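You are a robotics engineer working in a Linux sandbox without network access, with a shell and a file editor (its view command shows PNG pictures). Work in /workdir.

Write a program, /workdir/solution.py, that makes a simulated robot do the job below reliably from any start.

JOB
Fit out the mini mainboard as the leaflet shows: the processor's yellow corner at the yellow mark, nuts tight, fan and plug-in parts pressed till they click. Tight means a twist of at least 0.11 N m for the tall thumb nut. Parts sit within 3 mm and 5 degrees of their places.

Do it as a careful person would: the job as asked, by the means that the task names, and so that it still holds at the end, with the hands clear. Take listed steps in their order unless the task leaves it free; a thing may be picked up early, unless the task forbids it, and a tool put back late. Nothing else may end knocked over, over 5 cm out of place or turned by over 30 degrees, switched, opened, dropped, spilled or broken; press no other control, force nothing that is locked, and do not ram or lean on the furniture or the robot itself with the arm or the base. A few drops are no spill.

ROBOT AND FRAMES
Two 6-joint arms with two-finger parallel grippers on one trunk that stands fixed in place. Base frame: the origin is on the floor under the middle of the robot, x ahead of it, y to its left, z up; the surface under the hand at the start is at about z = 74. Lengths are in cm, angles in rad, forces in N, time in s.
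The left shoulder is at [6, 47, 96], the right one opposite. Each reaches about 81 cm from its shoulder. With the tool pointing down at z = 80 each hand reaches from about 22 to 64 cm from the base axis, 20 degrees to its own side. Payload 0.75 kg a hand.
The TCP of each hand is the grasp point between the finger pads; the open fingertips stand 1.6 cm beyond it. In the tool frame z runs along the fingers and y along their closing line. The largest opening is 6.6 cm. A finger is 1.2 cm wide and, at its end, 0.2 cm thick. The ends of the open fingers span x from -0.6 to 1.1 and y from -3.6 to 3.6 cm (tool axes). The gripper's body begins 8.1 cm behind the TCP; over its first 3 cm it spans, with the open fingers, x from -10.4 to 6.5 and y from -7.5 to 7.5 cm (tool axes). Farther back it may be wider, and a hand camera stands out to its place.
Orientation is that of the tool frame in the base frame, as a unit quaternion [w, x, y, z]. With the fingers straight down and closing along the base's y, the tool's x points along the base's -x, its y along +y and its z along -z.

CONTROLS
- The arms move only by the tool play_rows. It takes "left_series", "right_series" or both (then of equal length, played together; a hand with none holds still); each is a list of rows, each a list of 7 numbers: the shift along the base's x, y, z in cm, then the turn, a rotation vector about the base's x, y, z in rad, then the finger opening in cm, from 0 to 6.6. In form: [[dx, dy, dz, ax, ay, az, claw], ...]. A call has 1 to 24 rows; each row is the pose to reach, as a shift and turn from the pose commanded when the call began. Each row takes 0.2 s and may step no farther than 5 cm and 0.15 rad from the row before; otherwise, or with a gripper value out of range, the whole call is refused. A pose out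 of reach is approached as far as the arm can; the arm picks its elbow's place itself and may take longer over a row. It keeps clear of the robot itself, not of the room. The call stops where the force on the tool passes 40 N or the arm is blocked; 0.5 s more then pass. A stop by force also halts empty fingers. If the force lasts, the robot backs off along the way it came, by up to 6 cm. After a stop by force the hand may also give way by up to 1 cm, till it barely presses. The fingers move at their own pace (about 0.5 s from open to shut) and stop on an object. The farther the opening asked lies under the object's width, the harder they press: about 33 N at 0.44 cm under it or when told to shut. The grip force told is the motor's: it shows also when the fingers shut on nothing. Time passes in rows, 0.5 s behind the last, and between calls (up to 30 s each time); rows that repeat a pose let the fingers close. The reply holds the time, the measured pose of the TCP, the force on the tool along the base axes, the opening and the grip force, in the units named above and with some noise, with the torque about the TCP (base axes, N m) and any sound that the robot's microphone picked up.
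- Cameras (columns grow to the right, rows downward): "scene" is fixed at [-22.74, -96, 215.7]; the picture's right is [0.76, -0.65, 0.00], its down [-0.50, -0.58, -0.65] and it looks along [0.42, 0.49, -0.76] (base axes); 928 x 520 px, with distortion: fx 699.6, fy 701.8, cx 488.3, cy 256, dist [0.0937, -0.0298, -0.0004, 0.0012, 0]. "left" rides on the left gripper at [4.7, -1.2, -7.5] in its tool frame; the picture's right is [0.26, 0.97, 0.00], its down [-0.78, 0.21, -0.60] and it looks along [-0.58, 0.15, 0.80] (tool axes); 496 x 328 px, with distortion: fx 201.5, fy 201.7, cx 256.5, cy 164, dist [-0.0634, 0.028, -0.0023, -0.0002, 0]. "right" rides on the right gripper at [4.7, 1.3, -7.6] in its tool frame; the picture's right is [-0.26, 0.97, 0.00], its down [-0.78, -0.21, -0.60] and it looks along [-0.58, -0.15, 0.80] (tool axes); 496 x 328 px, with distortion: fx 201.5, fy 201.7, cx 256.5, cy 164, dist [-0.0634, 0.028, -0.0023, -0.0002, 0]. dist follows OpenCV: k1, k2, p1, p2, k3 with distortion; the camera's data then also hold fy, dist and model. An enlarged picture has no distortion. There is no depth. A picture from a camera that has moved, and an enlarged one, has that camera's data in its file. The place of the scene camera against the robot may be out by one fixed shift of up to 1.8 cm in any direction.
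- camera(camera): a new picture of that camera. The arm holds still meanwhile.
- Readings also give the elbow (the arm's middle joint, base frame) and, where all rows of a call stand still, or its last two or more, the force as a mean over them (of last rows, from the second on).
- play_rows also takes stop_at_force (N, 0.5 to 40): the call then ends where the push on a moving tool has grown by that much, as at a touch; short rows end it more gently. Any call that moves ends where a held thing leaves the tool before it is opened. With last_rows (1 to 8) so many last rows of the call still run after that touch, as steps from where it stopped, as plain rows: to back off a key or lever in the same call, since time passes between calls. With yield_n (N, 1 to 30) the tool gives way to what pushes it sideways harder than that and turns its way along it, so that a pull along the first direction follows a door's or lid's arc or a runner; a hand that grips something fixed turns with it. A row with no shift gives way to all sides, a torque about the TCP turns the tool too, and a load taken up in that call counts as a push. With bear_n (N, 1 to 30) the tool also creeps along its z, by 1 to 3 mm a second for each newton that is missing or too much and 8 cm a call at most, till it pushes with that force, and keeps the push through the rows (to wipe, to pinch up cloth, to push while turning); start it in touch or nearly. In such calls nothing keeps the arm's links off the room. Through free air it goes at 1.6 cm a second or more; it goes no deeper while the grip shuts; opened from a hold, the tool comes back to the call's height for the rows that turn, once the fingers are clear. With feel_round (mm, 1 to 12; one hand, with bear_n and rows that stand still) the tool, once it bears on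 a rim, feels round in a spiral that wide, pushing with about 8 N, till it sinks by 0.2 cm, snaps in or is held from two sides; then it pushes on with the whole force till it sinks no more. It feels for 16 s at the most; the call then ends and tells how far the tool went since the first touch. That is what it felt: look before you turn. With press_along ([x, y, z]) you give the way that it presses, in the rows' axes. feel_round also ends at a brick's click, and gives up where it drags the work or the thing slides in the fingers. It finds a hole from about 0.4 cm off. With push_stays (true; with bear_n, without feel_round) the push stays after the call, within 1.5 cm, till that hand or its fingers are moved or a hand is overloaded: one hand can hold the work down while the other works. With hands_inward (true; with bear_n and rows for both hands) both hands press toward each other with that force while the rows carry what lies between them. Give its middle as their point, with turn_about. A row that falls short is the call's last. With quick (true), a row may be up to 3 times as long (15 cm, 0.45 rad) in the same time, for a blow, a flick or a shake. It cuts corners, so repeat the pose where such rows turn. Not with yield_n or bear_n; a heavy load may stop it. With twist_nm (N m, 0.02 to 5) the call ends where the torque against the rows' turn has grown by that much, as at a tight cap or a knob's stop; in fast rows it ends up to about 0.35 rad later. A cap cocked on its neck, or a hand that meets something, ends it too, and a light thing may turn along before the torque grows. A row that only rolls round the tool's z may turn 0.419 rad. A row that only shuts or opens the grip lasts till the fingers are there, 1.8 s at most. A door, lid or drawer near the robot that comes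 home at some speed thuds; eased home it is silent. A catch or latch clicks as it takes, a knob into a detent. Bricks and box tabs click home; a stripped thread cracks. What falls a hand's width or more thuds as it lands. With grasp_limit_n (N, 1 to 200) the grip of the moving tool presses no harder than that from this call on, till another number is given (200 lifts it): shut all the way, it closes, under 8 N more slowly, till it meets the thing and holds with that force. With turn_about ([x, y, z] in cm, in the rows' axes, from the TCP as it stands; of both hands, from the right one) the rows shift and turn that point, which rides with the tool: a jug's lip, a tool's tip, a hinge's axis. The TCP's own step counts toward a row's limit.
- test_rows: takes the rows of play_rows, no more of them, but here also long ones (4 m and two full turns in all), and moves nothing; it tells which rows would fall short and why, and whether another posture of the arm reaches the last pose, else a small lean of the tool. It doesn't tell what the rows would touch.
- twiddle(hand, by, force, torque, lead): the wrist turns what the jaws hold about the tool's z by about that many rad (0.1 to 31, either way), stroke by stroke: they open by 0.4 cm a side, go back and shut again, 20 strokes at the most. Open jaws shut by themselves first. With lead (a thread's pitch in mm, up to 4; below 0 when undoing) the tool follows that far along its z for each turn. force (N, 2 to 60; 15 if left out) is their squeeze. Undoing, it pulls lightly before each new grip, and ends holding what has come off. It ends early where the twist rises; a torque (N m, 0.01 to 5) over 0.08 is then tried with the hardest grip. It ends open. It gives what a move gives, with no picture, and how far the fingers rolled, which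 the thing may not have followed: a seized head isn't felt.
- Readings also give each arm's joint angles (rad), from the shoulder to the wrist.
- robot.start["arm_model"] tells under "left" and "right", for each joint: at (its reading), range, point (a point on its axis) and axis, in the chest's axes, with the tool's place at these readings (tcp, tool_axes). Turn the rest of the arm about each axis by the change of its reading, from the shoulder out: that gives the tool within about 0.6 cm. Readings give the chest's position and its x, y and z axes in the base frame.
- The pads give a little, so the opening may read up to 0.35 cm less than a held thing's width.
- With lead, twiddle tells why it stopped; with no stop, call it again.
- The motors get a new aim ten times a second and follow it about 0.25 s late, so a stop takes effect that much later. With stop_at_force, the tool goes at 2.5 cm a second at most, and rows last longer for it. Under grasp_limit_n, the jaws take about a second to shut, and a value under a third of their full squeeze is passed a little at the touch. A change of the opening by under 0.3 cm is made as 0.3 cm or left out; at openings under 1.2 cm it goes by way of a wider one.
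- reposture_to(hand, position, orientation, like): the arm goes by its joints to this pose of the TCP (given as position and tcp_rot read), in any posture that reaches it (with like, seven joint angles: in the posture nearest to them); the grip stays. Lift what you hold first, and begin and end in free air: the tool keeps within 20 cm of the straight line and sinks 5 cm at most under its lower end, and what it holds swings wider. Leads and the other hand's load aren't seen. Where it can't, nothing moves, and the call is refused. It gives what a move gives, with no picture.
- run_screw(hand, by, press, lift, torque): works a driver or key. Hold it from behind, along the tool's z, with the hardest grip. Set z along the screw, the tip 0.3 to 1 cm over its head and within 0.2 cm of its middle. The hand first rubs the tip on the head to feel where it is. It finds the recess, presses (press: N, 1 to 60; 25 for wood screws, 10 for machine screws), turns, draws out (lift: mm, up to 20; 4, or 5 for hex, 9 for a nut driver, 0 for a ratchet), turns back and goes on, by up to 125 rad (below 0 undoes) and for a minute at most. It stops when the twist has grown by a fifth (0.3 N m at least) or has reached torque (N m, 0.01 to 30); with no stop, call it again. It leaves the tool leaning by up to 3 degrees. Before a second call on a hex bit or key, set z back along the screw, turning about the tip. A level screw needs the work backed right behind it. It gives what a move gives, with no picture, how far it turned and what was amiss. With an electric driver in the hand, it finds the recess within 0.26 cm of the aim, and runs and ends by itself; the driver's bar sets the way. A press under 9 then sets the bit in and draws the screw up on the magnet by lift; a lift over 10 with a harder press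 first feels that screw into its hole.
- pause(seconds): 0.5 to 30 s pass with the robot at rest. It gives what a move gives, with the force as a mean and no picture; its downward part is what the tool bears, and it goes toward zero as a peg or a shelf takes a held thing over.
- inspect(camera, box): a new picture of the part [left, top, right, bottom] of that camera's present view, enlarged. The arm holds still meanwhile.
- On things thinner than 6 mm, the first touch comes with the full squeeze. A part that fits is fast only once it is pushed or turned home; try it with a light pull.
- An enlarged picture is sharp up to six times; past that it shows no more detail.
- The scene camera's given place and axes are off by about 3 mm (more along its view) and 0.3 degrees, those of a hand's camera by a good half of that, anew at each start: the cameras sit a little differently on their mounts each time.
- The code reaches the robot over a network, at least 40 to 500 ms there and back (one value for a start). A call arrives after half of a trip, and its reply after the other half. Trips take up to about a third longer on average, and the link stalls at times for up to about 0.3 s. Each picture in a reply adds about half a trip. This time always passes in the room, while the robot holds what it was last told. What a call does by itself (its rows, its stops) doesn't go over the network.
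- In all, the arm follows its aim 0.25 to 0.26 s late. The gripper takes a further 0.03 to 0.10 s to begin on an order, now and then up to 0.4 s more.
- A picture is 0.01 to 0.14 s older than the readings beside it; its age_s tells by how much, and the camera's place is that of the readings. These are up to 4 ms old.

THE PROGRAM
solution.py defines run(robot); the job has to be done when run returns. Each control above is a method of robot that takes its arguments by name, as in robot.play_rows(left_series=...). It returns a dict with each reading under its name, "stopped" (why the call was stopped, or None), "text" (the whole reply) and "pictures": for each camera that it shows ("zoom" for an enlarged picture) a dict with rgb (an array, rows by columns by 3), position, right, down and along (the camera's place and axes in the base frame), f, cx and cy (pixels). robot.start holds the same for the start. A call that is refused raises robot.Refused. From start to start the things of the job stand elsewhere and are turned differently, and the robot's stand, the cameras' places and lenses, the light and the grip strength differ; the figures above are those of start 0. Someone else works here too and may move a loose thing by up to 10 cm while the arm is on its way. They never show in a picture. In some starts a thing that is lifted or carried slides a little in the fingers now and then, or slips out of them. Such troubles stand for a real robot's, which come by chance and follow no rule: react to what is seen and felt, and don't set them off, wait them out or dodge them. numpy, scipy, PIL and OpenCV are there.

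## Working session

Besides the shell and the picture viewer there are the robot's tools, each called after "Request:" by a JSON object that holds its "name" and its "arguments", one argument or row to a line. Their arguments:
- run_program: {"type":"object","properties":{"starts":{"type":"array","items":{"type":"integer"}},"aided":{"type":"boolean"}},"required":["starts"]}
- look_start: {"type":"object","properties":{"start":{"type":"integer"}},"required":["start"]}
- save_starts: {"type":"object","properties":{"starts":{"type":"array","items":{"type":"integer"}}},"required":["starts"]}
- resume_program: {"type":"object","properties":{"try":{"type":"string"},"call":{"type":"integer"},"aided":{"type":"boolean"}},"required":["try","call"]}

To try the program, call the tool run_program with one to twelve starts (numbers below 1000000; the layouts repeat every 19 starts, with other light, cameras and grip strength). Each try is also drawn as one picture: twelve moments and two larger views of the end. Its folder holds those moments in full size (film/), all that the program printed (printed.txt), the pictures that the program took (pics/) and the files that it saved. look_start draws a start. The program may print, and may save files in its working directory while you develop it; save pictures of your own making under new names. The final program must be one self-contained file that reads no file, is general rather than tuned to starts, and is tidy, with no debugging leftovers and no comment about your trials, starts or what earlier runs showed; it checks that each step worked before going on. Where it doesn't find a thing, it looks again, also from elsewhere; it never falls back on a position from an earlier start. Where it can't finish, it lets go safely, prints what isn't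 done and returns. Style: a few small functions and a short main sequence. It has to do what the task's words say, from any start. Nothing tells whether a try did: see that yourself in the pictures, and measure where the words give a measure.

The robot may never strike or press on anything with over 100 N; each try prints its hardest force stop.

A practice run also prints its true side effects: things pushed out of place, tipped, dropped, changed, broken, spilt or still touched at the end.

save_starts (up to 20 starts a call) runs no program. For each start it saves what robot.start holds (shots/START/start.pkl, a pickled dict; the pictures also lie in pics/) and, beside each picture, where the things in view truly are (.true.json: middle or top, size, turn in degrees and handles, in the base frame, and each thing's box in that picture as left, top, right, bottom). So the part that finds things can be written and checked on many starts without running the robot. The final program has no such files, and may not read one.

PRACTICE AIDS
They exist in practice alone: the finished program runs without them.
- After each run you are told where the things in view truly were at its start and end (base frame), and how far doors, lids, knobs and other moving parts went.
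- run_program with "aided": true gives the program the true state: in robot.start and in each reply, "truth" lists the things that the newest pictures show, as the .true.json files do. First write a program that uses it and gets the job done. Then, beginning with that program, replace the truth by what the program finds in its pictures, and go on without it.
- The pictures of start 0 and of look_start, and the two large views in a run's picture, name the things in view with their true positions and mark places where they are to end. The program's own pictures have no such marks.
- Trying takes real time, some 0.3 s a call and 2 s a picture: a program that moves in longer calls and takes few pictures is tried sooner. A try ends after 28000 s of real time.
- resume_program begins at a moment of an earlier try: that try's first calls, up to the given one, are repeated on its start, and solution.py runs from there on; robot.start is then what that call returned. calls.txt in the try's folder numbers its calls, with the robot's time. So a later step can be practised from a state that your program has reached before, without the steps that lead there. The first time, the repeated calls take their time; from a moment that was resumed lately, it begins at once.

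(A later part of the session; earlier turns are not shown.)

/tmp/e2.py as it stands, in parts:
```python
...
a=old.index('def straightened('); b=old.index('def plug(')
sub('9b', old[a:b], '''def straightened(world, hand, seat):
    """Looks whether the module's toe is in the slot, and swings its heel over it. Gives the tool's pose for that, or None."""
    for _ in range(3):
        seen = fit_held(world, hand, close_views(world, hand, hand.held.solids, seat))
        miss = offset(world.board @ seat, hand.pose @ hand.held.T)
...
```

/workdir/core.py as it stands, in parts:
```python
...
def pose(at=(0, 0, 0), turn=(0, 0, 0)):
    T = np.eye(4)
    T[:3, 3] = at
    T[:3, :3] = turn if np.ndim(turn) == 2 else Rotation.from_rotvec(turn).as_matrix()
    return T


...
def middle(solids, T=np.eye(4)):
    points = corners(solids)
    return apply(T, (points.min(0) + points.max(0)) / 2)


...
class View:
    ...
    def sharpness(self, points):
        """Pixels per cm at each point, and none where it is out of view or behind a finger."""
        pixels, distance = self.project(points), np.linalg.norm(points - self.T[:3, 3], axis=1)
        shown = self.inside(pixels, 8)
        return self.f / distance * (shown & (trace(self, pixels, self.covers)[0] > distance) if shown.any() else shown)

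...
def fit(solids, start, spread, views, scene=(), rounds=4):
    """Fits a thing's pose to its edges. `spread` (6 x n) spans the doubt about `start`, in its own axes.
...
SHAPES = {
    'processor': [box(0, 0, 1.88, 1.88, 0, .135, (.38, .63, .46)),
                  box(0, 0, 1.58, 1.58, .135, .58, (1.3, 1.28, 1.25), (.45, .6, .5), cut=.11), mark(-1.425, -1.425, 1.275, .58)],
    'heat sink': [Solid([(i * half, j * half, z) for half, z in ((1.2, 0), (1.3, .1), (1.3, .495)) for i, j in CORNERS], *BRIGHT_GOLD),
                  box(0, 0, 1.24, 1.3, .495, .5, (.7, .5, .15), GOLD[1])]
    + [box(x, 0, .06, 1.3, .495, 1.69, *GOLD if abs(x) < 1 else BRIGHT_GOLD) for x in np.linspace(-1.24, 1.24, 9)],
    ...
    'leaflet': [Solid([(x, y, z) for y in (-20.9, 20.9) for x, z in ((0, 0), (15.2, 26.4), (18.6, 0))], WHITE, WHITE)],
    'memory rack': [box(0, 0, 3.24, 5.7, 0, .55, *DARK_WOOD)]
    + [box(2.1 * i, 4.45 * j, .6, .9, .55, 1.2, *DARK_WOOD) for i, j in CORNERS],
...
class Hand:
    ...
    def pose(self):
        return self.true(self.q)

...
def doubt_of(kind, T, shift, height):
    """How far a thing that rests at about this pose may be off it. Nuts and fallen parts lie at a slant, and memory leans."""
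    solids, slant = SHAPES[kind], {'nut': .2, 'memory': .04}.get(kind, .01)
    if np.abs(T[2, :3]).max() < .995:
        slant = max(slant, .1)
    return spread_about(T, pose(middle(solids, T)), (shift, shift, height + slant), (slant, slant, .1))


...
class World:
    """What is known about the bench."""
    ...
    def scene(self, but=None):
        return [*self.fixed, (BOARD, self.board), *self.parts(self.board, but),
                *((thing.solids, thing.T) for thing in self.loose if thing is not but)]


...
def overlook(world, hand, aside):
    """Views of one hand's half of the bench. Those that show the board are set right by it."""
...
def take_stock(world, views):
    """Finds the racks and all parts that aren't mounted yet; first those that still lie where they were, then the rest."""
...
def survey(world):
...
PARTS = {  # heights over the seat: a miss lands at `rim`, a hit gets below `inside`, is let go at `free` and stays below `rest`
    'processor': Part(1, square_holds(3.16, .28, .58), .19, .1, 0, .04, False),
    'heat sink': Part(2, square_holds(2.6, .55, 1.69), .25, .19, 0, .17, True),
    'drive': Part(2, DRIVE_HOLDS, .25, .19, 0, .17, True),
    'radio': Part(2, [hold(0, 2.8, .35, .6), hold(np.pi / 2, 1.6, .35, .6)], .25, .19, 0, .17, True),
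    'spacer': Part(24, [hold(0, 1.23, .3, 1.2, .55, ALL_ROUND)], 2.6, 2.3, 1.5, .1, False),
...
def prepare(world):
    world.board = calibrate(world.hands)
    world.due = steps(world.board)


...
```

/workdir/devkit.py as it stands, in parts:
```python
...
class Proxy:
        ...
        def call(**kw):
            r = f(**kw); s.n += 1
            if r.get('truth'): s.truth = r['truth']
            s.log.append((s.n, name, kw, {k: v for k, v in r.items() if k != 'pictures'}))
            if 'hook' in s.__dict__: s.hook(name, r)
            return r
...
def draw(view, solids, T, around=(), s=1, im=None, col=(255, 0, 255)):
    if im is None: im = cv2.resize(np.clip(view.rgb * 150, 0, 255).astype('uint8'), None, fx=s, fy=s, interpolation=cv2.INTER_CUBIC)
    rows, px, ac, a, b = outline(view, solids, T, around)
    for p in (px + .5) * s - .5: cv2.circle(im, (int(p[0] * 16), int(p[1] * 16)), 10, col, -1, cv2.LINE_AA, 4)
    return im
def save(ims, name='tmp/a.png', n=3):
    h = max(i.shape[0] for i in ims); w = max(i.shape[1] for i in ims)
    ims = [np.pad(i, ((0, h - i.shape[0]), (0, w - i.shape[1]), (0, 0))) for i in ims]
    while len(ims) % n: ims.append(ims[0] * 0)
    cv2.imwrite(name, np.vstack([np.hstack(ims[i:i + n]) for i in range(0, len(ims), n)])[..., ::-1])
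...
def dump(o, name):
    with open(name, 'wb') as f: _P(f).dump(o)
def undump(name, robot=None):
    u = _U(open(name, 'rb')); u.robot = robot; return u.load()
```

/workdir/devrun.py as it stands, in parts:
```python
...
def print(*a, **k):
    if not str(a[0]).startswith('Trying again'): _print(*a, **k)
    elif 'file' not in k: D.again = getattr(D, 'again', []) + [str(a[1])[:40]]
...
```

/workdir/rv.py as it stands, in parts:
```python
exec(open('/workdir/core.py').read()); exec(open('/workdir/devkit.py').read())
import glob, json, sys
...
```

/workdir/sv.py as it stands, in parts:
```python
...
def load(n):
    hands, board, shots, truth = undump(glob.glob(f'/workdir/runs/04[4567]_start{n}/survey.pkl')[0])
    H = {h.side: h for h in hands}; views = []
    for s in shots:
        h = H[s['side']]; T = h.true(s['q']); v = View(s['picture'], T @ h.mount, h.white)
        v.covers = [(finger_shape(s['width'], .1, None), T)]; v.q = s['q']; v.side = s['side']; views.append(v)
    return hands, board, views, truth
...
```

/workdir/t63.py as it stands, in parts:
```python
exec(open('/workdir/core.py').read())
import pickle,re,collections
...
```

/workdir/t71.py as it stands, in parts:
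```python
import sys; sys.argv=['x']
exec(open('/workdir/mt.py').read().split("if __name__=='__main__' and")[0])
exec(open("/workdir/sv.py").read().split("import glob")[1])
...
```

View /workdir/tmp/a.png

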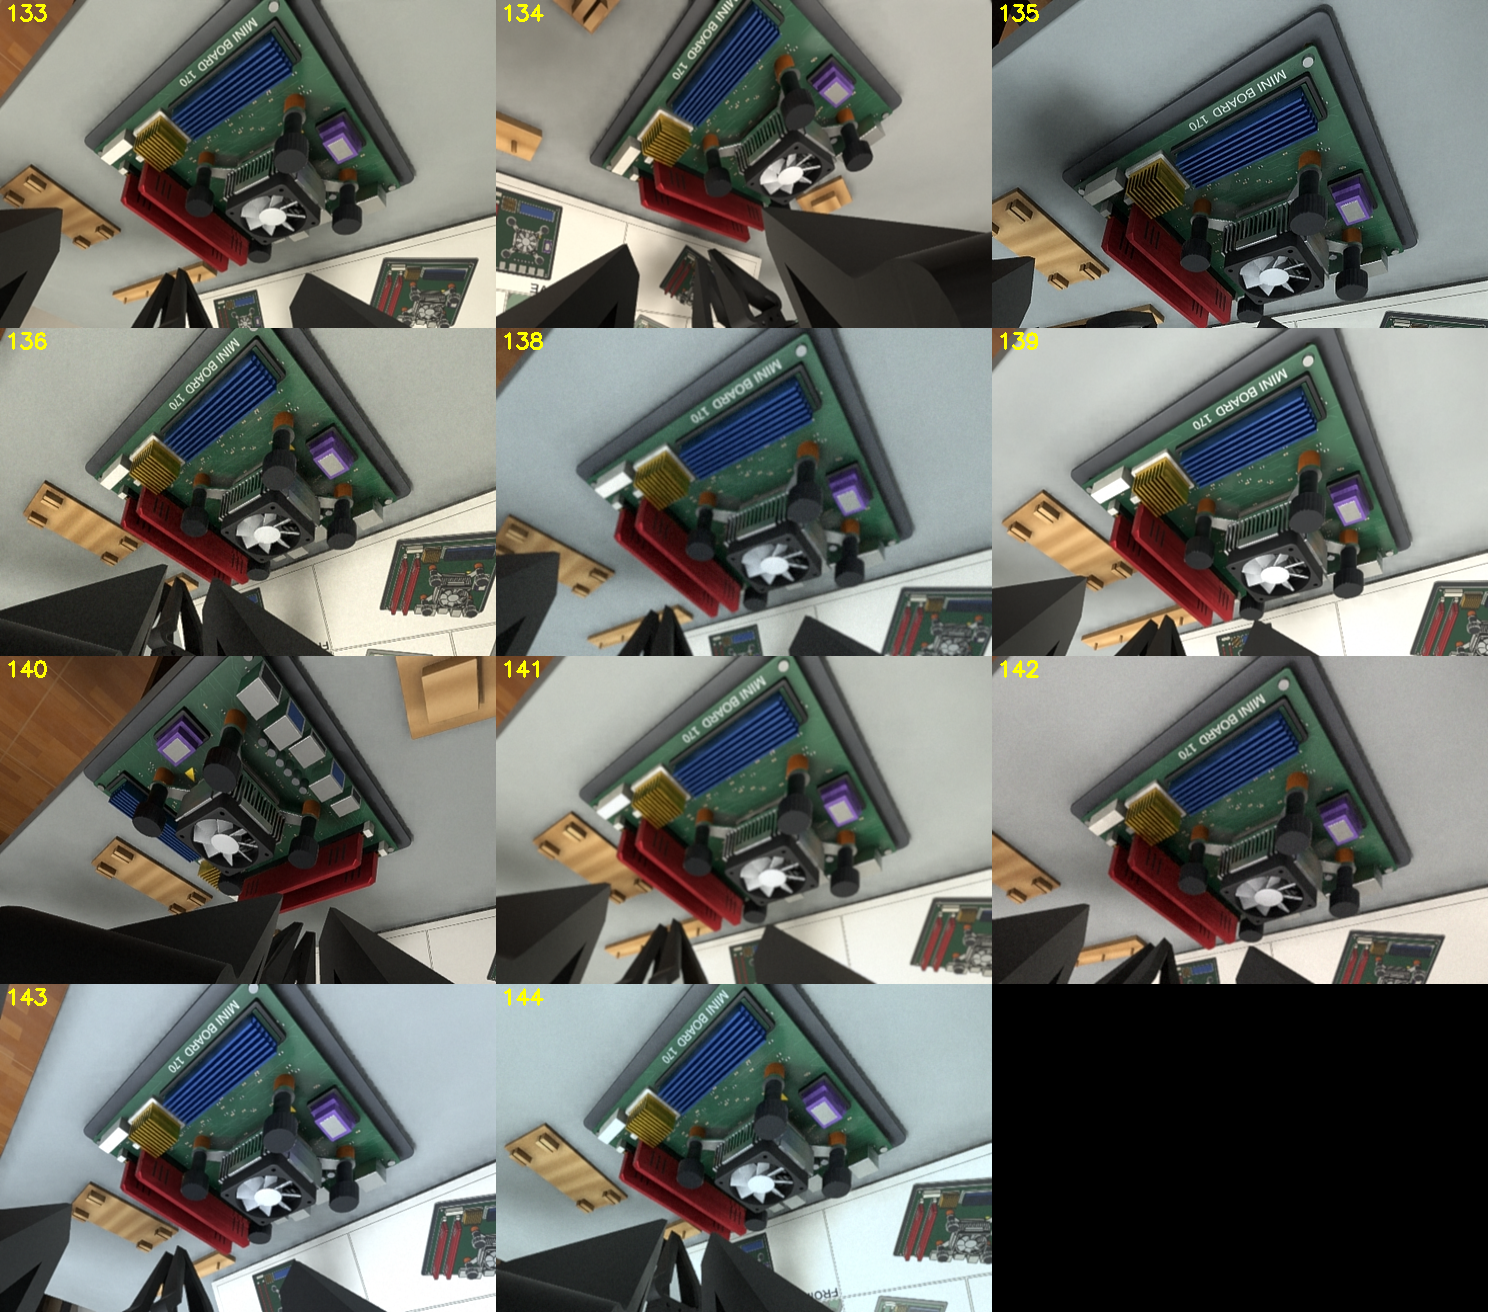

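```bash
cd /workdir; sed -n 110,150p runs/068_start137/calls.txt | awk '{printf "%s:%s:%s ", $1,$2,substr($4,1,4)}'; echo; sed -n 300,330p runs/068_start137/calls.txt | awk '{printf "%s:%s:%s ", $1,$2,substr($4,1,4)}'; ls runs/068_start137/pics | sed -n 100,200p | tr '\n' ' '; cat runs/068_start137/pics/150_zoom.json | cut -c1-600; cat t82.py | head -40
```

```text
110:129.1:insp 111:129.4:insp 112:132.2:play 113:154.6:play 114:156.1:play 115:156.3:insp 116:157.0:insp 117:159.3:play 118:160.5:play 119:162.4:play 120:162.6:insp 121:164.4:play 122:165.9:play 123:167.7:play 124:171.5:play 125:172.8:play 126:174.3:play 127:175.6:play 128:177.2:play 129:181.3:play 130:182.3:repo 131:183.3:repo 132:184.6:play 133:186.9:play 134:187.2:insp 135:187.5:insp 136:187.8:insp 137:188.2:insp 138:190.8:play 139:191.0:insp 140:191.3:insp 141:191.7:insp 142:192.0:insp 143:194.4:play 144:194.6:insp 145:194.9:insp 146:195.3:insp 147:195.7:insp 148:198.0:play 149:198.2:insp 150:198.6:insp 
300:358.5:play 301:358.7:insp 302:359.1:insp 303:359.4:insp 304:359.8:insp 305:362.8:play 306:385.9:play 307:387.6:play 308:387.8:insp 309:390.3:play 310:391.7:play 311:393.0:play 312:394.4:play 313:395.3:repo 314:398.6:play 315:399.5:repo 316:401.1:play 317:403.6:play 318:403.8:insp 319:404.1:insp 320:404.6:insp 321:404.9:insp 322:407.4:play 323:407.6:insp 324:407.9:insp 325:408.3:insp 326:408.6:insp 327:411.0:play 328:411.2:insp 329:411.5:insp 330:411.8:insp 099_zoom.png 100_zoom.json 100_zoom.png 105_zoom.json 105_zoom.png 106_zoom.json 106_zoom.png 107_zoom.json 107_zoom.png 108_zoom.json 108_zoom.png 111_zoom.json 111_zoom.png 112_zoom.json 112_zoom.png 113_zoom.json 113_zoom.png 114_zoom.json 114_zoom.png 116_zoom.json 116_zoom.png 117_zoom.json 117_zoom.png 118_zoom.json 118_zoom.png 119_zoom.json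 119_zoom.png 122_zoom.json 122_zoom.png 123_zoom.json 123_zoom.png 124_zoom.json 124_zoom.png 125_zoom.json 125_zoom.png 127_zoom.json 127_zoom.png 128_zoom.json 128_zoom.png 129_zoom.json 129_zoom.png 130_zoom.json 130_zoom.png 136_zoom.json 136_zoom.png 137_zoom.json 137_zoom.png 141_zoom.json 141_zoom.png 158_zoom.json 158_zoom.png 159_zoom.json 159_zoom.png 160_zoom.json 160_zoom.png 161_zoom.json 161_zoom.png 163_zoom.json 163_zoom.png 164_zoom.json 164_zoom.png 165_zoom.json 165_zoom.png 166_zoom.json 166_zoom.png 169_zoom.json 169_zoom.png 170_zoom.json 170_zoom.png 171_zoom.json 171_zoom.png 172_zoom.json 172_zoom.png 174_zoom.json 174_zoom.png 175_zoom.json 175_zoom.png 176_zoom.json 176_zoom.png 177_zoom.json 177_zoom.png 179_zoom.json 179_zoom.png 180_zoom.json 180_zoom.png 181_zoom.json 181_zoom.png 182_zoom.json 182_zoom.png 187_zoom.json 187_zoom.png 188_zoom.json 188_zoom.png 189_zoom.json 189_zoom.png 190_zoom.json 190_zoom.png 192_zoom.json 192_zoom.png 193_zoom.json 193_zoom.png # first survey of whole runs again, with the present code: compare with the stock of the run
exec(open('/workdir/rv.py').read().split("if __name__")[0])
from multiprocessing import Pool
import time
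def one(tag):
    r=rec(tag); cks=sorted(int(f.split('ck')[-1][:-4]) for f in glob.glob(r['dir']+'/ck*.pkl'))
    world=undump(f"{r['dir']}/ck{cks[1]}.pkl"); after=undump(f"{r['dir']}/ck{cks[2]}.pkl"); views=survey_views(r); furnish(world,views)
    global find
    _find=find; notes=[]
    def find(b,k,*a):
        T,sh=_find(b,k,*a); notes.append((k,round(float(sh),2))); return T,sh
    t0=time.process_time(); take_stock(world,views); find=_find; bad=[]
    truth=[x for l in r['log'] if l[0]<cks[1]+55 for x in l[3].get('truth',[])]
    for t in world.loose:
        d=min([np.linalg.norm(middle(t.solids,t.T)-x['centre']) for x in truth if NAMES.get(x['name'])==t.kind] or [-1])
        if not 0<=d<1.1 and t.kind in PARTS and (d>0 or t.kind!='radio'): bad.append((t.kind,round(float(d),1)))
    print(tag,f'{time.process_time()-t0:.0f}s',len(world.loose),bad,[n for n in notes if n[1]<.62],flush=True)
Pool(2).map(one,[d.split('/')[-1] for p in sys.argv[1:] for d in glob.glob(f'/workdir/runs/{p}_start*')],1)cat: runs/068_start137/pics/150_zoom.json: No such file or directory
```

```bash
cd /workdir; cat > pv.py <<'EOF'
# pv.py RUN_startN call...: the pictures of these inspect calls
import sys,glob,cv2,numpy as np
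def zooms(tag):
    f=sorted(glob.glob(f'/workdir/runs/{tag}/pics/*_zoom.png'),key=lambda p:int(p.split('/')[-1].split('_')[0]))
    calls=[int(l.split()[0]) for l in open(f'/workdir/runs/{tag}/calls.txt') if 'inspect' in l]
    assert len(f)==len(calls),(len(f),len(calls))
    return dict(zip(calls,f))
if __name__=='__main__':
    z=zooms(sys.argv[1]); ims=[]
    for c in sys.argv[2:]:
        im=cv2.resize(cv2.imread(z[int(c)]),(496,328)); cv2.putText(im,c,(5,20),0,.7,(0,255,255),2); ims.append(im)
    while len(ims)%3: ims.append(ims[0]*0)
    cv2.imwrite('tmp/a.png',np.vstack([np.hstack(ims[i:i+3]) for i in range(0,len(ims),3)]))
EOF
python3 pv.py 068_start137 120 144 145 147 170 171 174 308 166 2>&1 | tail -1; python3 pv.py 068_start137 120 144 145 147 171 172 174 308 169; cat runs/068_start137/pics/141_zoom.json
```

```text
KeyError: 170
{"position": [26.15, 18.16, 86.05], "right": [-0.2015, 0.9792, -0.0243], "down": [0.7538, 0.1708, 0.6345], "along": [0.6255, 0.1095, -0.7725], "f": 559.7, "cx": 229.0, "cy": 343.7, "age_s": 0.025}
```

View /workdir/tmp/a.png

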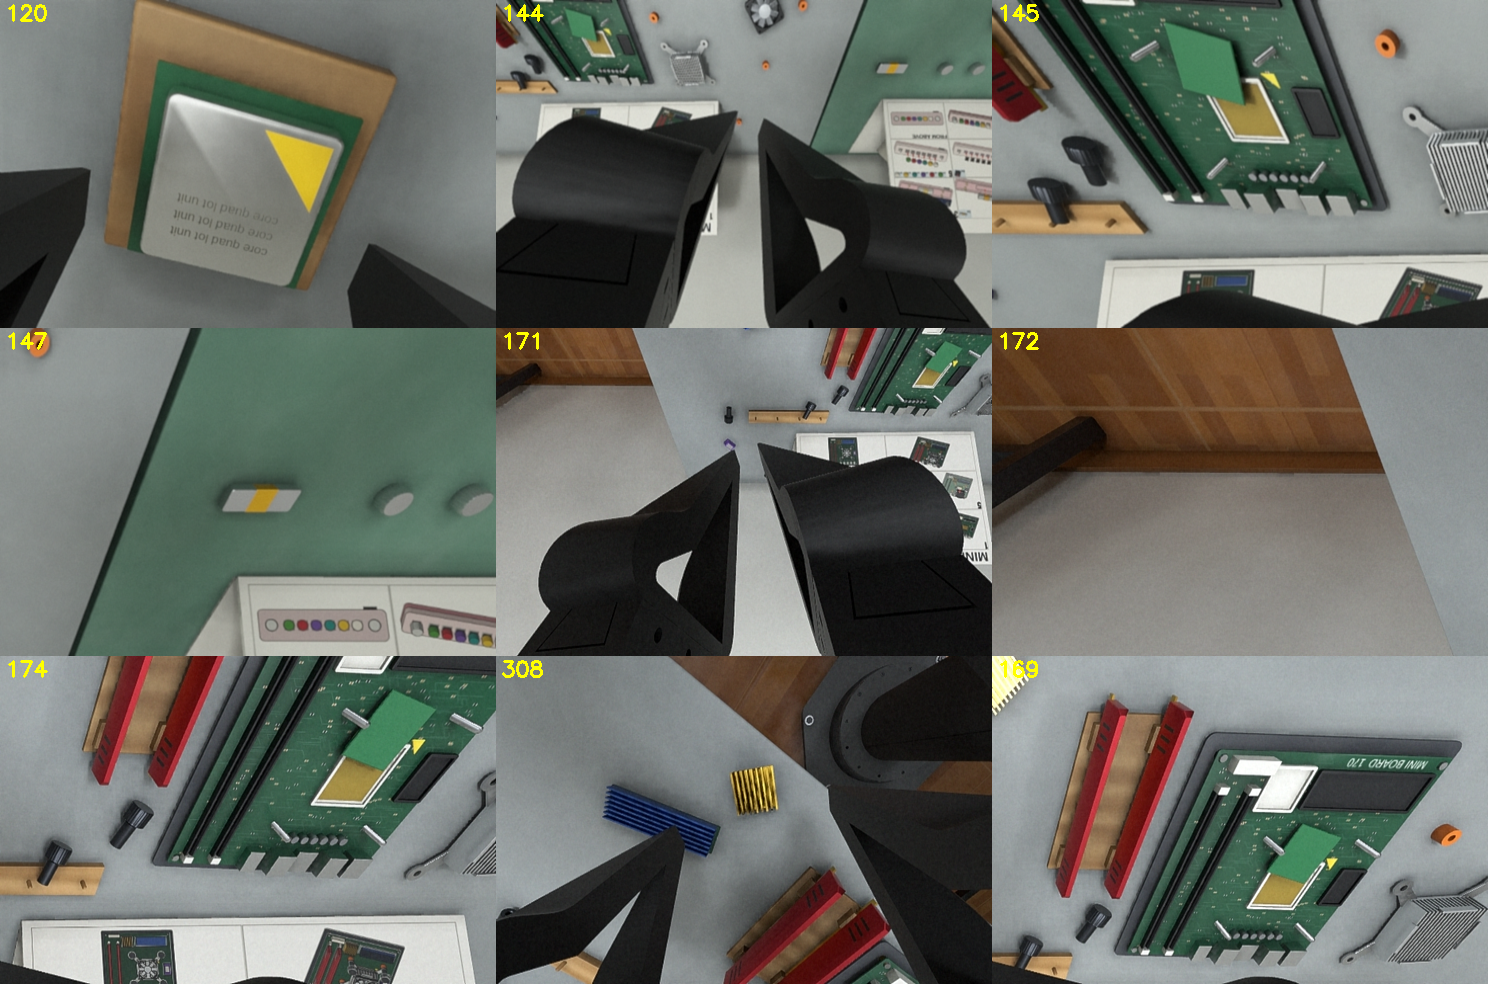

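Request:
{"name": "save_starts", "arguments": {
  "starts": [136,137,141,144]
}}

```text
shots/136: start.pkl, pics/000_scene.true.json, pics/000_right.true.json, pics/000_left.true.json
shots/137: start.pkl, pics/000_scene.true.json, pics/000_right.true.json, pics/000_left.true.json
shots/141: start.pkl, pics/000_scene.true.json, pics/000_right.true.json, pics/000_left.true.json
shots/144: start.pkl, pics/000_scene.true.json, pics/000_right.true.json, pics/000_left.true.json
```

```bash
cd /workdir; cat > sv2.py <<'EOF'
# lists the surveys (first inspect call) of tries made with the tidy build
import sys,re
def surveys(tag):
    k=''.join(l.split()[-1][0] for l in open(f'/workdir/runs/{tag}/calls.txt') if l[0].isdigit())
    first=int(next(l for l in open(f'/workdir/runs/{tag}/calls.txt') if l[0].isdigit()).split()[0])
    return [m.start()+first for m in re.finditer(r'(?:iiiip+){9}iiii',k)]
if __name__=='__main__':
    for s in sys.argv[2:]: print(s,surveys(f'{sys.argv[1]}_start{s}'))
EOF
python3 sv2.py 068 133 134 135 136 137 138 139 140 141 142 143 144; head -3 runs/068_start137/calls.txt; python3 -c "
import pickle; s=pickle.load(open('/workdir/shots/137/start.pkl','rb')); print(s.keys()); print(s['pictures']['left'].keys())"
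```

```text
133 [61]
134 [61]
135 [61, 319, 1667, 1758]
136 [61, 1223]
137 [61, 134, 194, 254, 318, 378, 438, 498]
138 [61]
139 [61]
140 [61, 1250]
141 [61, 203, 273, 1379, 1439, 1499]
142 [61, 239, 710]
143 [61]
144 [61, 1408, 1468]
1 1.8 s reposture_to
2 3.7 s reposture_to
3 5.1 s reposture_to
dict_keys(['stopped', 'text', 'time', 'left_position', 'left_tcp_rot', 'left_force', 'left_torque', 'left_width', 'left_grasp_force', 'left_joint angles', 'left_elbow', 'right_position', 'right_tcp_rot', 'right_force', 'right_torque', 'right_width', 'right_grasp_force', 'right_joint angles', 'right_elbow', 'chest position', 'chest axes', 'pictures', 'arm_model'])
dict_keys(['position', 'right', 'down', 'along', 'f', 'cx', 'cy', 'fy', 'dist', 'model', 'age_s', 'rgb'])
```

```bash
cd /workdir; cat > fk.py <<'EOF'
# offline replay of tidy tries: a fake robot that hands out the stored pictures
import sys,json,pickle,os,time,glob
exec(open('/workdir/core.py').read())
exec(open('/workdir/devkit.py').read())
from pv import zooms
class Fake:
    class Refused(Exception): pass
    def __init__(s,tag):
        s.start=pickle.load(open(f"/workdir/shots/{tag.split('start')[1]}/start.pkl",'rb')); s.z=zooms(tag); s.n=0; s.reply={k:v for k,v in s.start.items() if k!='pictures'}
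    def put(s,side,T):
        x,y,z,w=Rotation.from_matrix(T[:3,:3]).as_quat(); s.reply[side+'_position']=T[:3,3].tolist(); s.reply[side+'_tcp_rot']=[w,x,y,z]
    def play_rows(s,**k):
        for h in s.hands:
            if h.side+'_series' in k:
                r=k[h.side+'_series'][-1]; s.put(h.side,pose(h.aim[:3,3]+r[:3],Rotation.from_rotvec(r[3:6]).as_matrix()@h.aim[:3,:3])); s.reply[h.side+'_width']=r[6]
        return dict(s.reply)
    def reposture_to(s,hand,position,orientation,like):
        s.reply[hand+'_position']=position; s.reply[hand+'_tcp_rot']=orientation; return dict(s.reply)
    def inspect(s,camera,box):
        s.n=min(c for c in s.z if c>s.n); p=json.load(open(s.z[s.n][:-3]+'json')); p['rgb']=cv2.imread(s.z[s.n])[...,::-1].copy(); return {'pictures':{'zoom':p}}
def begin(tag):
    robot=Fake(tag); path=f'/workdir/tmp/w_{tag}.pkl'
    if os.path.exists(path):
        world=undump(path); robot.hands=world.hands
        for h in world.hands: h.robot=robot
        return world,robot
    world=World(robot); robot.hands=world.hands; prepare(world); survey(world)
    for h in world.hands: h.robot=None
    dump(world,path); return begin(tag)
def views_at(world,robot,call):
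    robot.n=call-1; return [v for h in world.hands for v in overlook(world,h,(0,0,0))]
def say(T,kind): return f'{middle(SHAPES[kind],T).round(1).tolist()} y{np.degrees(np.arctan2(T[1,0],T[0,0])):.0f} t{np.degrees(np.arccos(T[2,2])):.0f}'
if __name__=='__main__':
    from multiprocessing import Pool
    def one(tag):
        w,r=begin(tag); print(tag,say(w.board,'board'),[(t.kind,say(t.T,t.kind)) for t in w.loose if t.kind in('memory','memory rack','nut','processor')],flush=True)
    Pool(2).map(one,sys.argv[1:],1)
EOF
time python3 fk.py 068_start136 068_start137 068_start141 068_start144
```

```text
068_start137 [40.5, 2.8, 75.9] y-92 t0 [('memory', '[35.2, -14.1, 76.3] y88 t1'), ('memory', '[35.4, -9.8, 76.2] y88 t1'), ('memory rack', '[35.2, -11.9, 74.6] y89 t0'), ('processor', '[30.6, 19.0, 75.7] y-93 t0'), ('nut', '[68.6, -22.5, 74.9] y146 t90'), ('nut', '[45.9, -10.1, 75.0] y161 t89'), ('nut', '[50.1, -32.9, 75.0] y7 t90'), ('nut', '[49.1, -15.6, 75.1] y-33 t99')]
068_start136 [38.0, -0.7, 75.9] y-84 t0 [('memory', '[33.3, -20.4, 76.3] y93 t1'), ('memory', '[33.1, -16.2, 76.3] y93 t1'), ('memory rack', '[33.5, -18.1, 74.5] y95 t0'), ('processor', '[31.6, 18.1, 75.7] y-71 t0'), ('nut', '[46.6, -22.1, 76.4] y-0 t0'), ('nut', '[58.0, -34.3, 74.9] y4 t90'), ('nut', '[43.8, -16.9, 74.9] y117 t89'), ('nut', '[52.4, -29.0, 74.9] y-28 t87')]
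068_start144 [43.2, -3.7, 75.9] y-87 t0 [('memory', '[37.2, -22.6, 76.2] y80 t0'), ('memory', '[37.9, -18.5, 76.3] y80 t0'), ('memory rack', '[37.5, -20.5, 74.6] y79 t0'), ('processor', '[30.0, 13.7, 75.7] y-77 t0'), ('nut', '[51.2, -16.8, 76.4] y0 t0'), ('nut', '[56.2, -31.0, 74.9] y-23 t91'), ('nut', '[46.1, -32.7, 74.9] y20 t89'), ('nut', '[50.7, -22.6, 75.1] y112 t91')]
068_start141 [45.5, 0.9, 75.9] y-90 t0 [('memory', '[42.1, -16.3, 76.3] y89 t1'), ('memory', '[42.2, -12.0, 76.2] y90 t1'), ('memory rack', '[42.2, -14.1, 74.5] y90 t0'), ('processor', '[35.9, 15.2, 75.7] y-81 t0'), ('nut', '[62.6, -36.4, 74.9] y-170 t91'), ('nut', '[41.0, -23.8, 74.9] y-71 t86'), ('nut', '[52.0, -16.5, 74.9] y-121 t90'), ('nut', '[62.6, 24.0, 74.9] y-172 t104')]
real	2m55.711s
user	5m43.201s
sys	0m1.528s
```

```bash
cd /workdir; awk '$1>=1195 && $1<=1225 {printf "%s:%s ", $1,substr($4,1,4)}' runs/068_start136/calls.txt; echo; awk '$1>=1330 && $1<=1410 {printf "%s:%s ", $1,substr($4,1,4)}' runs/068_start144/calls.txt; python3 - <<'EOF'
from pv import zooms
for t,a,b in (('068_start136',1150,1223),('068_start144',1340,1408)):
    print([c for c in zooms(t) if a<c<b])
EOF
```

```text
1195:play 1196:play 1197:play 1198:play 1199:insp 1200:insp 1201:insp 1202:insp 1203:play 1204:play 1205:play 1206:play 1207:play 1208:play 1209:insp 1210:insp 1211:insp 1212:insp 1213:play 1214:play 1215:play 1216:play 1217:play 1218:repo 1219:play 1220:repo 1221:play 1222:play 1223:insp 1224:insp 1225:insp 
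1330:insp 1331:insp 1332:insp 1333:insp 1334:play 1335:play 1336:play 1337:insp 1338:insp 1339:play 1340:play 1341:play 1342:play 1343:play 1344:play 1345:play 1346:play 1347:play 1348:insp 1349:insp 1350:insp 1351:insp 1352:play 1353:play 1354:play 1355:insp 1356:insp 1357:play 1358:play 1359:play 1360:play 1361:play 1362:insp 1363:play 1364:play 1365:play 1366:play 1367:play 1368:play 1369:insp 1370:insp 1371:play 1372:insp 1373:insp 1374:insp 1375:insp 1376:play 1377:play 1378:play 1379:play 1380:play 1381:play 1382:play 1383:play 1384:insp 1385:insp 1386:insp 1387:insp 1388:play 1389:play 1390:play 1391:play 1392:play 1393:play 1394:insp 1395:insp 1396:insp 1397:insp 1398:play 1399:play 1400:play 1401:play 1402:play 1403:repo 1404:play 1405:repo 1406:play 1407:play 1408:insp 1409:insp 1410:insp [1151, 1153, 1154, 1164, 1165, 1166, 1167, 1171, 1172, 1176, 1185, 1186, 1188, 1189, 1190, 1191, 1199, 1200, 1201, 1202, 1209, 1210, 1211, 1212]
[1348, 1349, 1350, 1351, 1355, 1356, 1362, 1369, 1370, 1372, 1373, 1374, 1375, 1384, 1385, 1386, 1387, 1394, 1395, 1396, 1397]
```

```bash
cd /workdir; python3 pv.py 068_start144 1394 1411 1436 1441 1446 1471; cp tmp/a.png tmp/b.png; python3 pv.py 068_start136 1209 1226 1251 1256 1261 94; python3 -c "
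import cv2,numpy as np
cv2.imwrite('/workdir/tmp/a.png',np.vstack([cv2.imread('/workdir/tmp/b.png'),cv2.imread('/workdir/tmp/a.png')]))"
```

```text
(no output)
```

View /workdir/tmp/a.png

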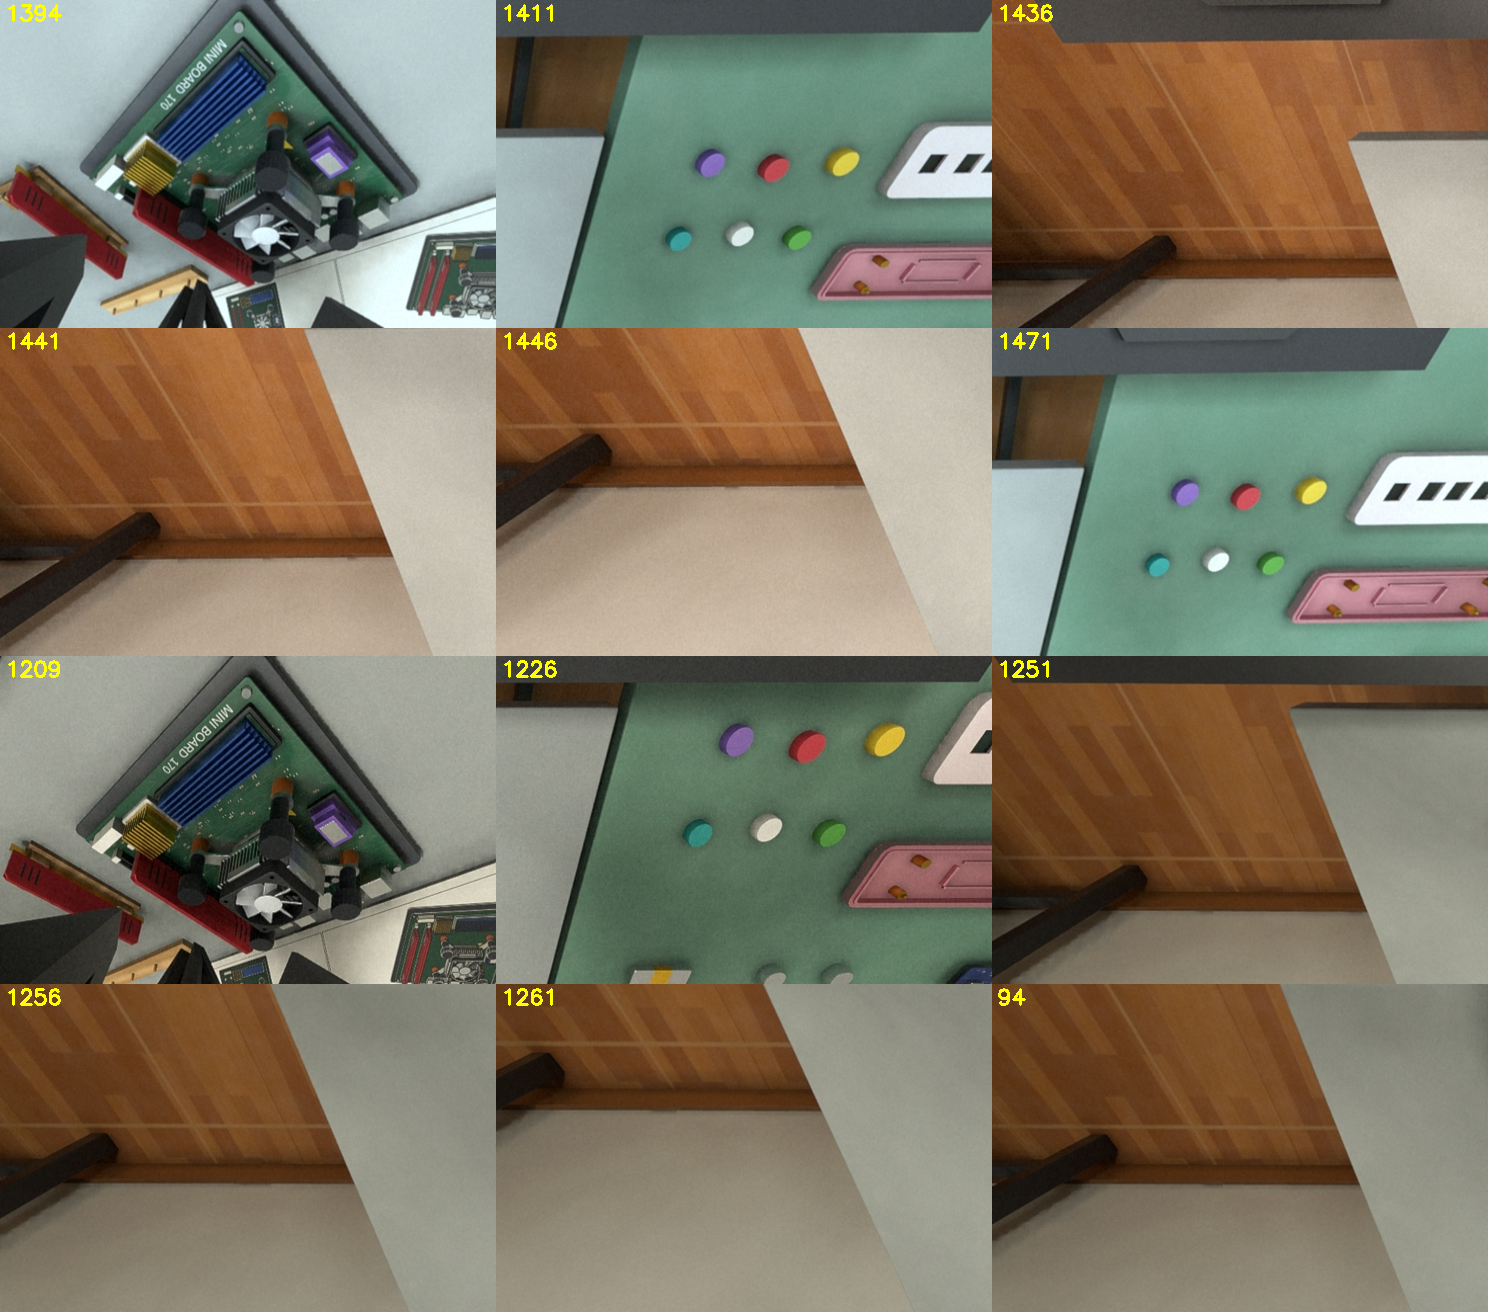

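```bash
cd /workdir; cat > t90.py <<'EOF'
exec(open('/workdir/fk.py').read().split("if __name__")[0])
from multiprocessing import Pool
_refined=refined
def one(a):
    tag,call,left,board=a
    global refined
    w,r=begin(tag); notes=[]
    def refined(views,kind,T,scene):
        T2,s=_refined(views,kind,T,scene); notes.append(f'   {kind} {say(T,kind)} -> {say(T2,kind)} {s:.2f}'); return T2,s
    if call>61:
        w.mounted=w.due[:-left]; w.due=w.due[-left:]; w.loose=[t for t in w.loose if t.kind not in PARTS]; w.board=pose((*board[:2],74),Z*np.radians(board[2]))
        w.last_seen['memory']=w.board[:3,3]
    else: w.loose=[]; w.due=w.due[-2:]
    v=views_at(w,r,call); t0=time.time(); take_stock(w,v)
    print(tag,call,f'{time.time()-t0:.0f}s',[(t.kind,say(t.T,t.kind)) for t in w.loose if 'memory' in t.kind]); print('\n'.join(n for n in notes if 'memory [' in n),flush=True)
Pool(2).map(one,[('068_start144',61,0,0),('068_start136',61,0,0),('068_start144',1408,1,(42.9,-3.3,-84))],1)
EOF
time python3 t90.py
```

```text
068_start136 61 13s [('memory', '[33.3, -20.4, 76.3] y93 t1'), ('memory', '[33.3, -16.2, 76.3] y95 t3'), ('memory rack', '[33.4, -18.2, 74.5] y95 t4')]
   memory [45.3, -21.9, 76.2] y0 t0 -> [43.9, -21.8, 76.2] y-0 t1 0.38
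   memory [45.3, -21.9, 76.2] y10 t0 -> [44.2, -21.7, 76.2] y7 t1 0.29
   memory [45.3, -21.9, 76.2] y170 tnan -> [45.2, -21.9, 76.2] y177 t1 0.05
   memory [45.3, -25.8, 76.2] y0 t0 -> [44.4, -25.6, 76.2] y5 t1 0.16
   memory [46.0, -26.5, 76.2] y170 tnan -> [46.5, -26.9, 76.3] y165 t0 0.20
   memory [46.0, -29.3, 76.2] y10 t0 -> [45.9, -29.1, 76.3] y9 t0 0.06
   memory [33.6, -19.3, 76.2] y80 t0 -> [33.4, -20.3, 76.2] y93 t1 0.84
   memory [32.9, -19.9, 76.2] y90 t0 -> [33.3, -20.4, 76.3] y93 t1 0.90
   memory [32.9, -19.3, 76.2] y70 t0 -> [32.5, -20.4, 76.2] y93 t1 0.38
   memory [45.3, -21.9, 76.2] y0 t0 -> [43.9, -21.8, 76.2] y-0 t1 0.38
   memory [45.3, -21.2, 76.2] y10 t0 -> [44.3, -21.7, 76.2] y6 t0 0.21
   memory [46.0, -19.1, 76.2] y170 tnan -> [45.8, -19.1, 76.2] y172 t1 0.05
   memory [45.3, -25.8, 76.2] y0 t0 -> [44.4, -25.6, 76.2] y5 t1 0.16
   memory [45.3, -25.8, 76.2] y10 t0 -> [45.0, -25.7, 76.2] y-0 t1 0.04
   memory [45.3, -25.8, 76.2] y170 tnan -> [45.7, -26.7, 76.3] y173 t1 0.17
   memory [34.3, -17.4, 76.2] y110 t0 -> [33.3, -16.2, 76.3] y95 t3 0.61
   memory [32.9, -18.7, 76.2] y100 t0 -> [33.1, -19.2, 76.2] y106 t0 0.13
   memory [32.9, -18.7, 76.2] y90 t0 -> [32.7, -19.4, 76.2] y79 t1 0.14
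   memory [30.7, -18.5, 76.2] y100 t0 -> [31.0, -17.9, 76.3] y109 t1 0.24
   memory [31.4, -18.5, 76.2] y80 t0 -> [31.4, -19.3, 76.2] y82 t0 0.02
   memory [30.0, -19.2, 76.2] y90 t0 -> [30.1, -20.1, 76.2] y100 t1 0.03
068_start144 61 15s [('memory', '[37.2, -22.6, 76.2] y80 t0'), ('memory', '[38.0, -18.4, 76.2] y79 t1'), ('memory rack', '[37.5, -20.5, 74.6] y80 t0')]
   memory [49.9, -22.2, 76.2] y0 t0 -> [50.2, -22.6, 76.2] y-5 t0 0.25
   memory [50.6, -22.2, 76.2] y10 t0 -> [49.7, -22.3, 76.2] y2 t1 0.10
   memory [52.7, -17.3, 76.2] y140 t0 -> [52.9, -17.8, 76.3] y147 t0 0.05
   memory [50.6, -26.9, 76.2] y0 t0 -> [50.5, -26.7, 76.2] y-1 t0 0.02
   memory [50.6, -26.9, 76.2] y170 tnan -> [50.0, -26.6, 76.2] y176 t1 0.02
   memory [50.6, -29.7, 76.2] y10 t0 -> [50.7, -29.6, 76.3] y9 t0 0.03
   memory [37.5, -22.9, 76.2] y80 t0 -> [37.2, -22.6, 76.2] y80 t0 0.80
   memory [36.8, -22.9, 76.2] y70 t0 -> [37.2, -22.6, 76.3] y80 t1 0.77
   memory [37.5, -20.8, 76.2] y60 t0 -> [37.8, -20.9, 76.3] y63 t0 0.42
   memory [49.9, -22.9, 76.2] y0 t0 -> [50.1, -23.3, 76.2] y-3 t0 0.20
   memory [49.9, -20.1, 76.2] y10 t0 -> [48.9, -20.3, 76.2] y7 t0 0.08
   memory [54.1, -16.6, 76.2] y120 t0 -> [53.9, -16.4, 76.2] y116 t0 0.01
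   memory [50.6, -25.5, 76.2] y170 tnan -> [50.0, -26.2, 76.2] y177 t1 0.15
   memory [50.6, -26.2, 76.2] y0 t0 -> [50.0, -26.2, 76.2] y-2 t0 0.11
   memory [50.6, -30.4, 76.2] y10 t0 -> [50.6, -30.3, 76.3] y9 t0 0.03
   memory [38.3, -18.3, 76.2] y80 t0 -> [38.0, -18.4, 76.2] y79 t1 0.78
   memory [41.1, -19.7, 76.2] y100 t0 -> [40.7, -18.9, 76.3] y80 t1 0.32
   memory [43.2, -19.0, 76.2] y110 t0 -> [43.3, -19.3, 76.2] y115 t0 0.04
068_start144 1408 9s [('memory rack', '[37.3, -20.6, 74.6] y79 t0')]
   memory [36.6, -21.5, 76.2] y50 t0 -> [36.8, -21.2, 76.3] y41 t1 0.19
   memory [36.6, -22.9, 76.2] y80 t0 -> [36.6, -23.0, 76.2] y79 t0 0.10
   memory [36.6, -22.2, 76.2] y60 t0 -> [36.6, -21.5, 76.3] y51 t1 0.22
   memory [38.7, -22.2, 74.3] y80 t90 -> [38.7, -22.2, 74.3] y80 t90 0.00
   memory [38.0, -21.5, 74.3] y90 t90 -> [38.6, -20.6, 74.4] y31 t90 0.03
   memory [38.0, -21.5, 74.3] y-100 t90 -> [36.7, -21.1, 74.3] y-178 t90 0.12
   memory [41.1, -20.4, 76.2] y120 t0 -> [41.2, -20.5, 76.3] y118 t0 0.10
   memory [41.1, -20.4, 76.2] y110 t0 -> [40.9, -20.0, 76.3] y101 t0 0.09
   memory [41.1, -19.7, 76.2] y130 t0 -> [41.5, -19.9, 76.3] y130 t0 0.06
   memory [41.1, -19.7, 74.3] y120 t90 -> [40.0, -20.3, 74.2] y-163 t90 0.17
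   memory [41.1, -19.7, 74.3] y-60 t90 -> [40.2, -20.3, 74.2] y-163 t91 0.08
   memory [41.1, -19.0, 74.3] y-70 t90 -> [41.1, -19.1, 74.3] y-151 t89 0.29
   memory [36.6, -21.5, 76.7] y50 t15 -> [36.8, -21.6, 76.7] y45 t20 0.31
   memory [36.6, -21.5, 76.7] y52 t15 -> [36.7, -21.3, 76.7] y57 t13 0.22
   memory [36.6, -21.5, 76.7] y50 t14 -> [36.5, -21.2, 76.7] y51 t11 0.22
   memory [36.6, -21.5, 76.7] y52 t14 -> [36.4, -21.3, 76.7] y53 t10 0.45
   memory [36.8, -21.2, 76.7] y40 t15 -> [37.1, -21.7, 76.7] y44 t21 0.29
   memory [36.8, -21.2, 76.7] y42 t14 -> [36.8, -21.3, 76.7] y54 t10 0.10
   memory [36.8, -21.2, 76.7] y41 t14 -> [36.7, -21.0, 76.7] y46 t14 0.20
   memory [36.8, -21.2, 76.7] y42 t14 -> [36.7, -21.1, 76.7] y47 t12 0.34
   memory [41.1, -19.1, 74.7] y97 t103 -> [40.8, -19.4, 74.7] y92 t101 0.31
   memory [41.1, -19.1, 74.7] y-177 t86 -> [41.2, -19.3, 74.7] y-159 t83 0.28
   memory [41.1, -19.1, 74.7] y-96 t75 -> [41.0, -19.1, 74.7] y-98 t76 0.32
   memory [41.1, -19.1, 74.7] y-4 t91 -> [40.9, -19.3, 74.7] y-37 t86 0.26<string>:32: RuntimeWarning: invalid value encountered in arccos
<string>:32: RuntimeWarning: invalid value encountered in arccos

real	0m31.062s
user	0m57.376s
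sys	0m0.237s
```

```bash
cd /workdir; cat > t91.py <<'EOF'
exec(open('/workdir/fk.py').read().split("if __name__")[0])
tag,call,left,board=('068_start144',1408,1,(42.9,-3.3,-84))
w,r=begin(tag); mem=[t for t in w.loose if t.kind=='memory']
w.mounted=w.due[:-left]; w.due=w.due[-left:]; w.loose=[t for t in w.loose if t.kind not in PARTS]; w.board=pose((*board[:2],74),Z*np.radians(board[2]))
v=views_at(w,r,call); ims=[]
T=mem[0].T; print(say(T,'memory'))
for k,x in enumerate(v):
    if x.sharpness(middle(SHAPES['memory'],T)[None])[0]>0 and k%4:
        T2,s=fit(SHAPES['memory'],T,doubt_of('memory',T,.4,.1),[x],w.scene(),5); print(k,x.place,say(T2,'memory'),round(s,2))
        ims.append(draw(x,SHAPES['memory'],T2,w.scene()))
save(ims)
T2,s=refined(v,'memory',T,w.scene()); print(say(T2,'memory'),s)
EOF
python3 t91.py
```

```text
[37.2, -22.6, 76.2] y80 t0
1 (np.float64(13.0), np.float64(30.0), np.float64(115.0)) [37.2, -22.8, 76.3] y79 t0 0.01
26 (np.float64(20.0), np.float64(-30.0), np.float64(114.0)) [37.3, -23.0, 76.2] y85 t0 0.03
30 (np.float64(25.0), np.float64(-30.0), np.float64(114.0)) [37.2, -22.8, 76.2] y78 t0 0.0
31 (np.float64(25.0), np.float64(-30.0), np.float64(114.0)) [37.2, -22.6, 76.2] y80 t0 0.0
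[37.2, -22.9, 76.2] y86 t0 0.10065606410680408
```

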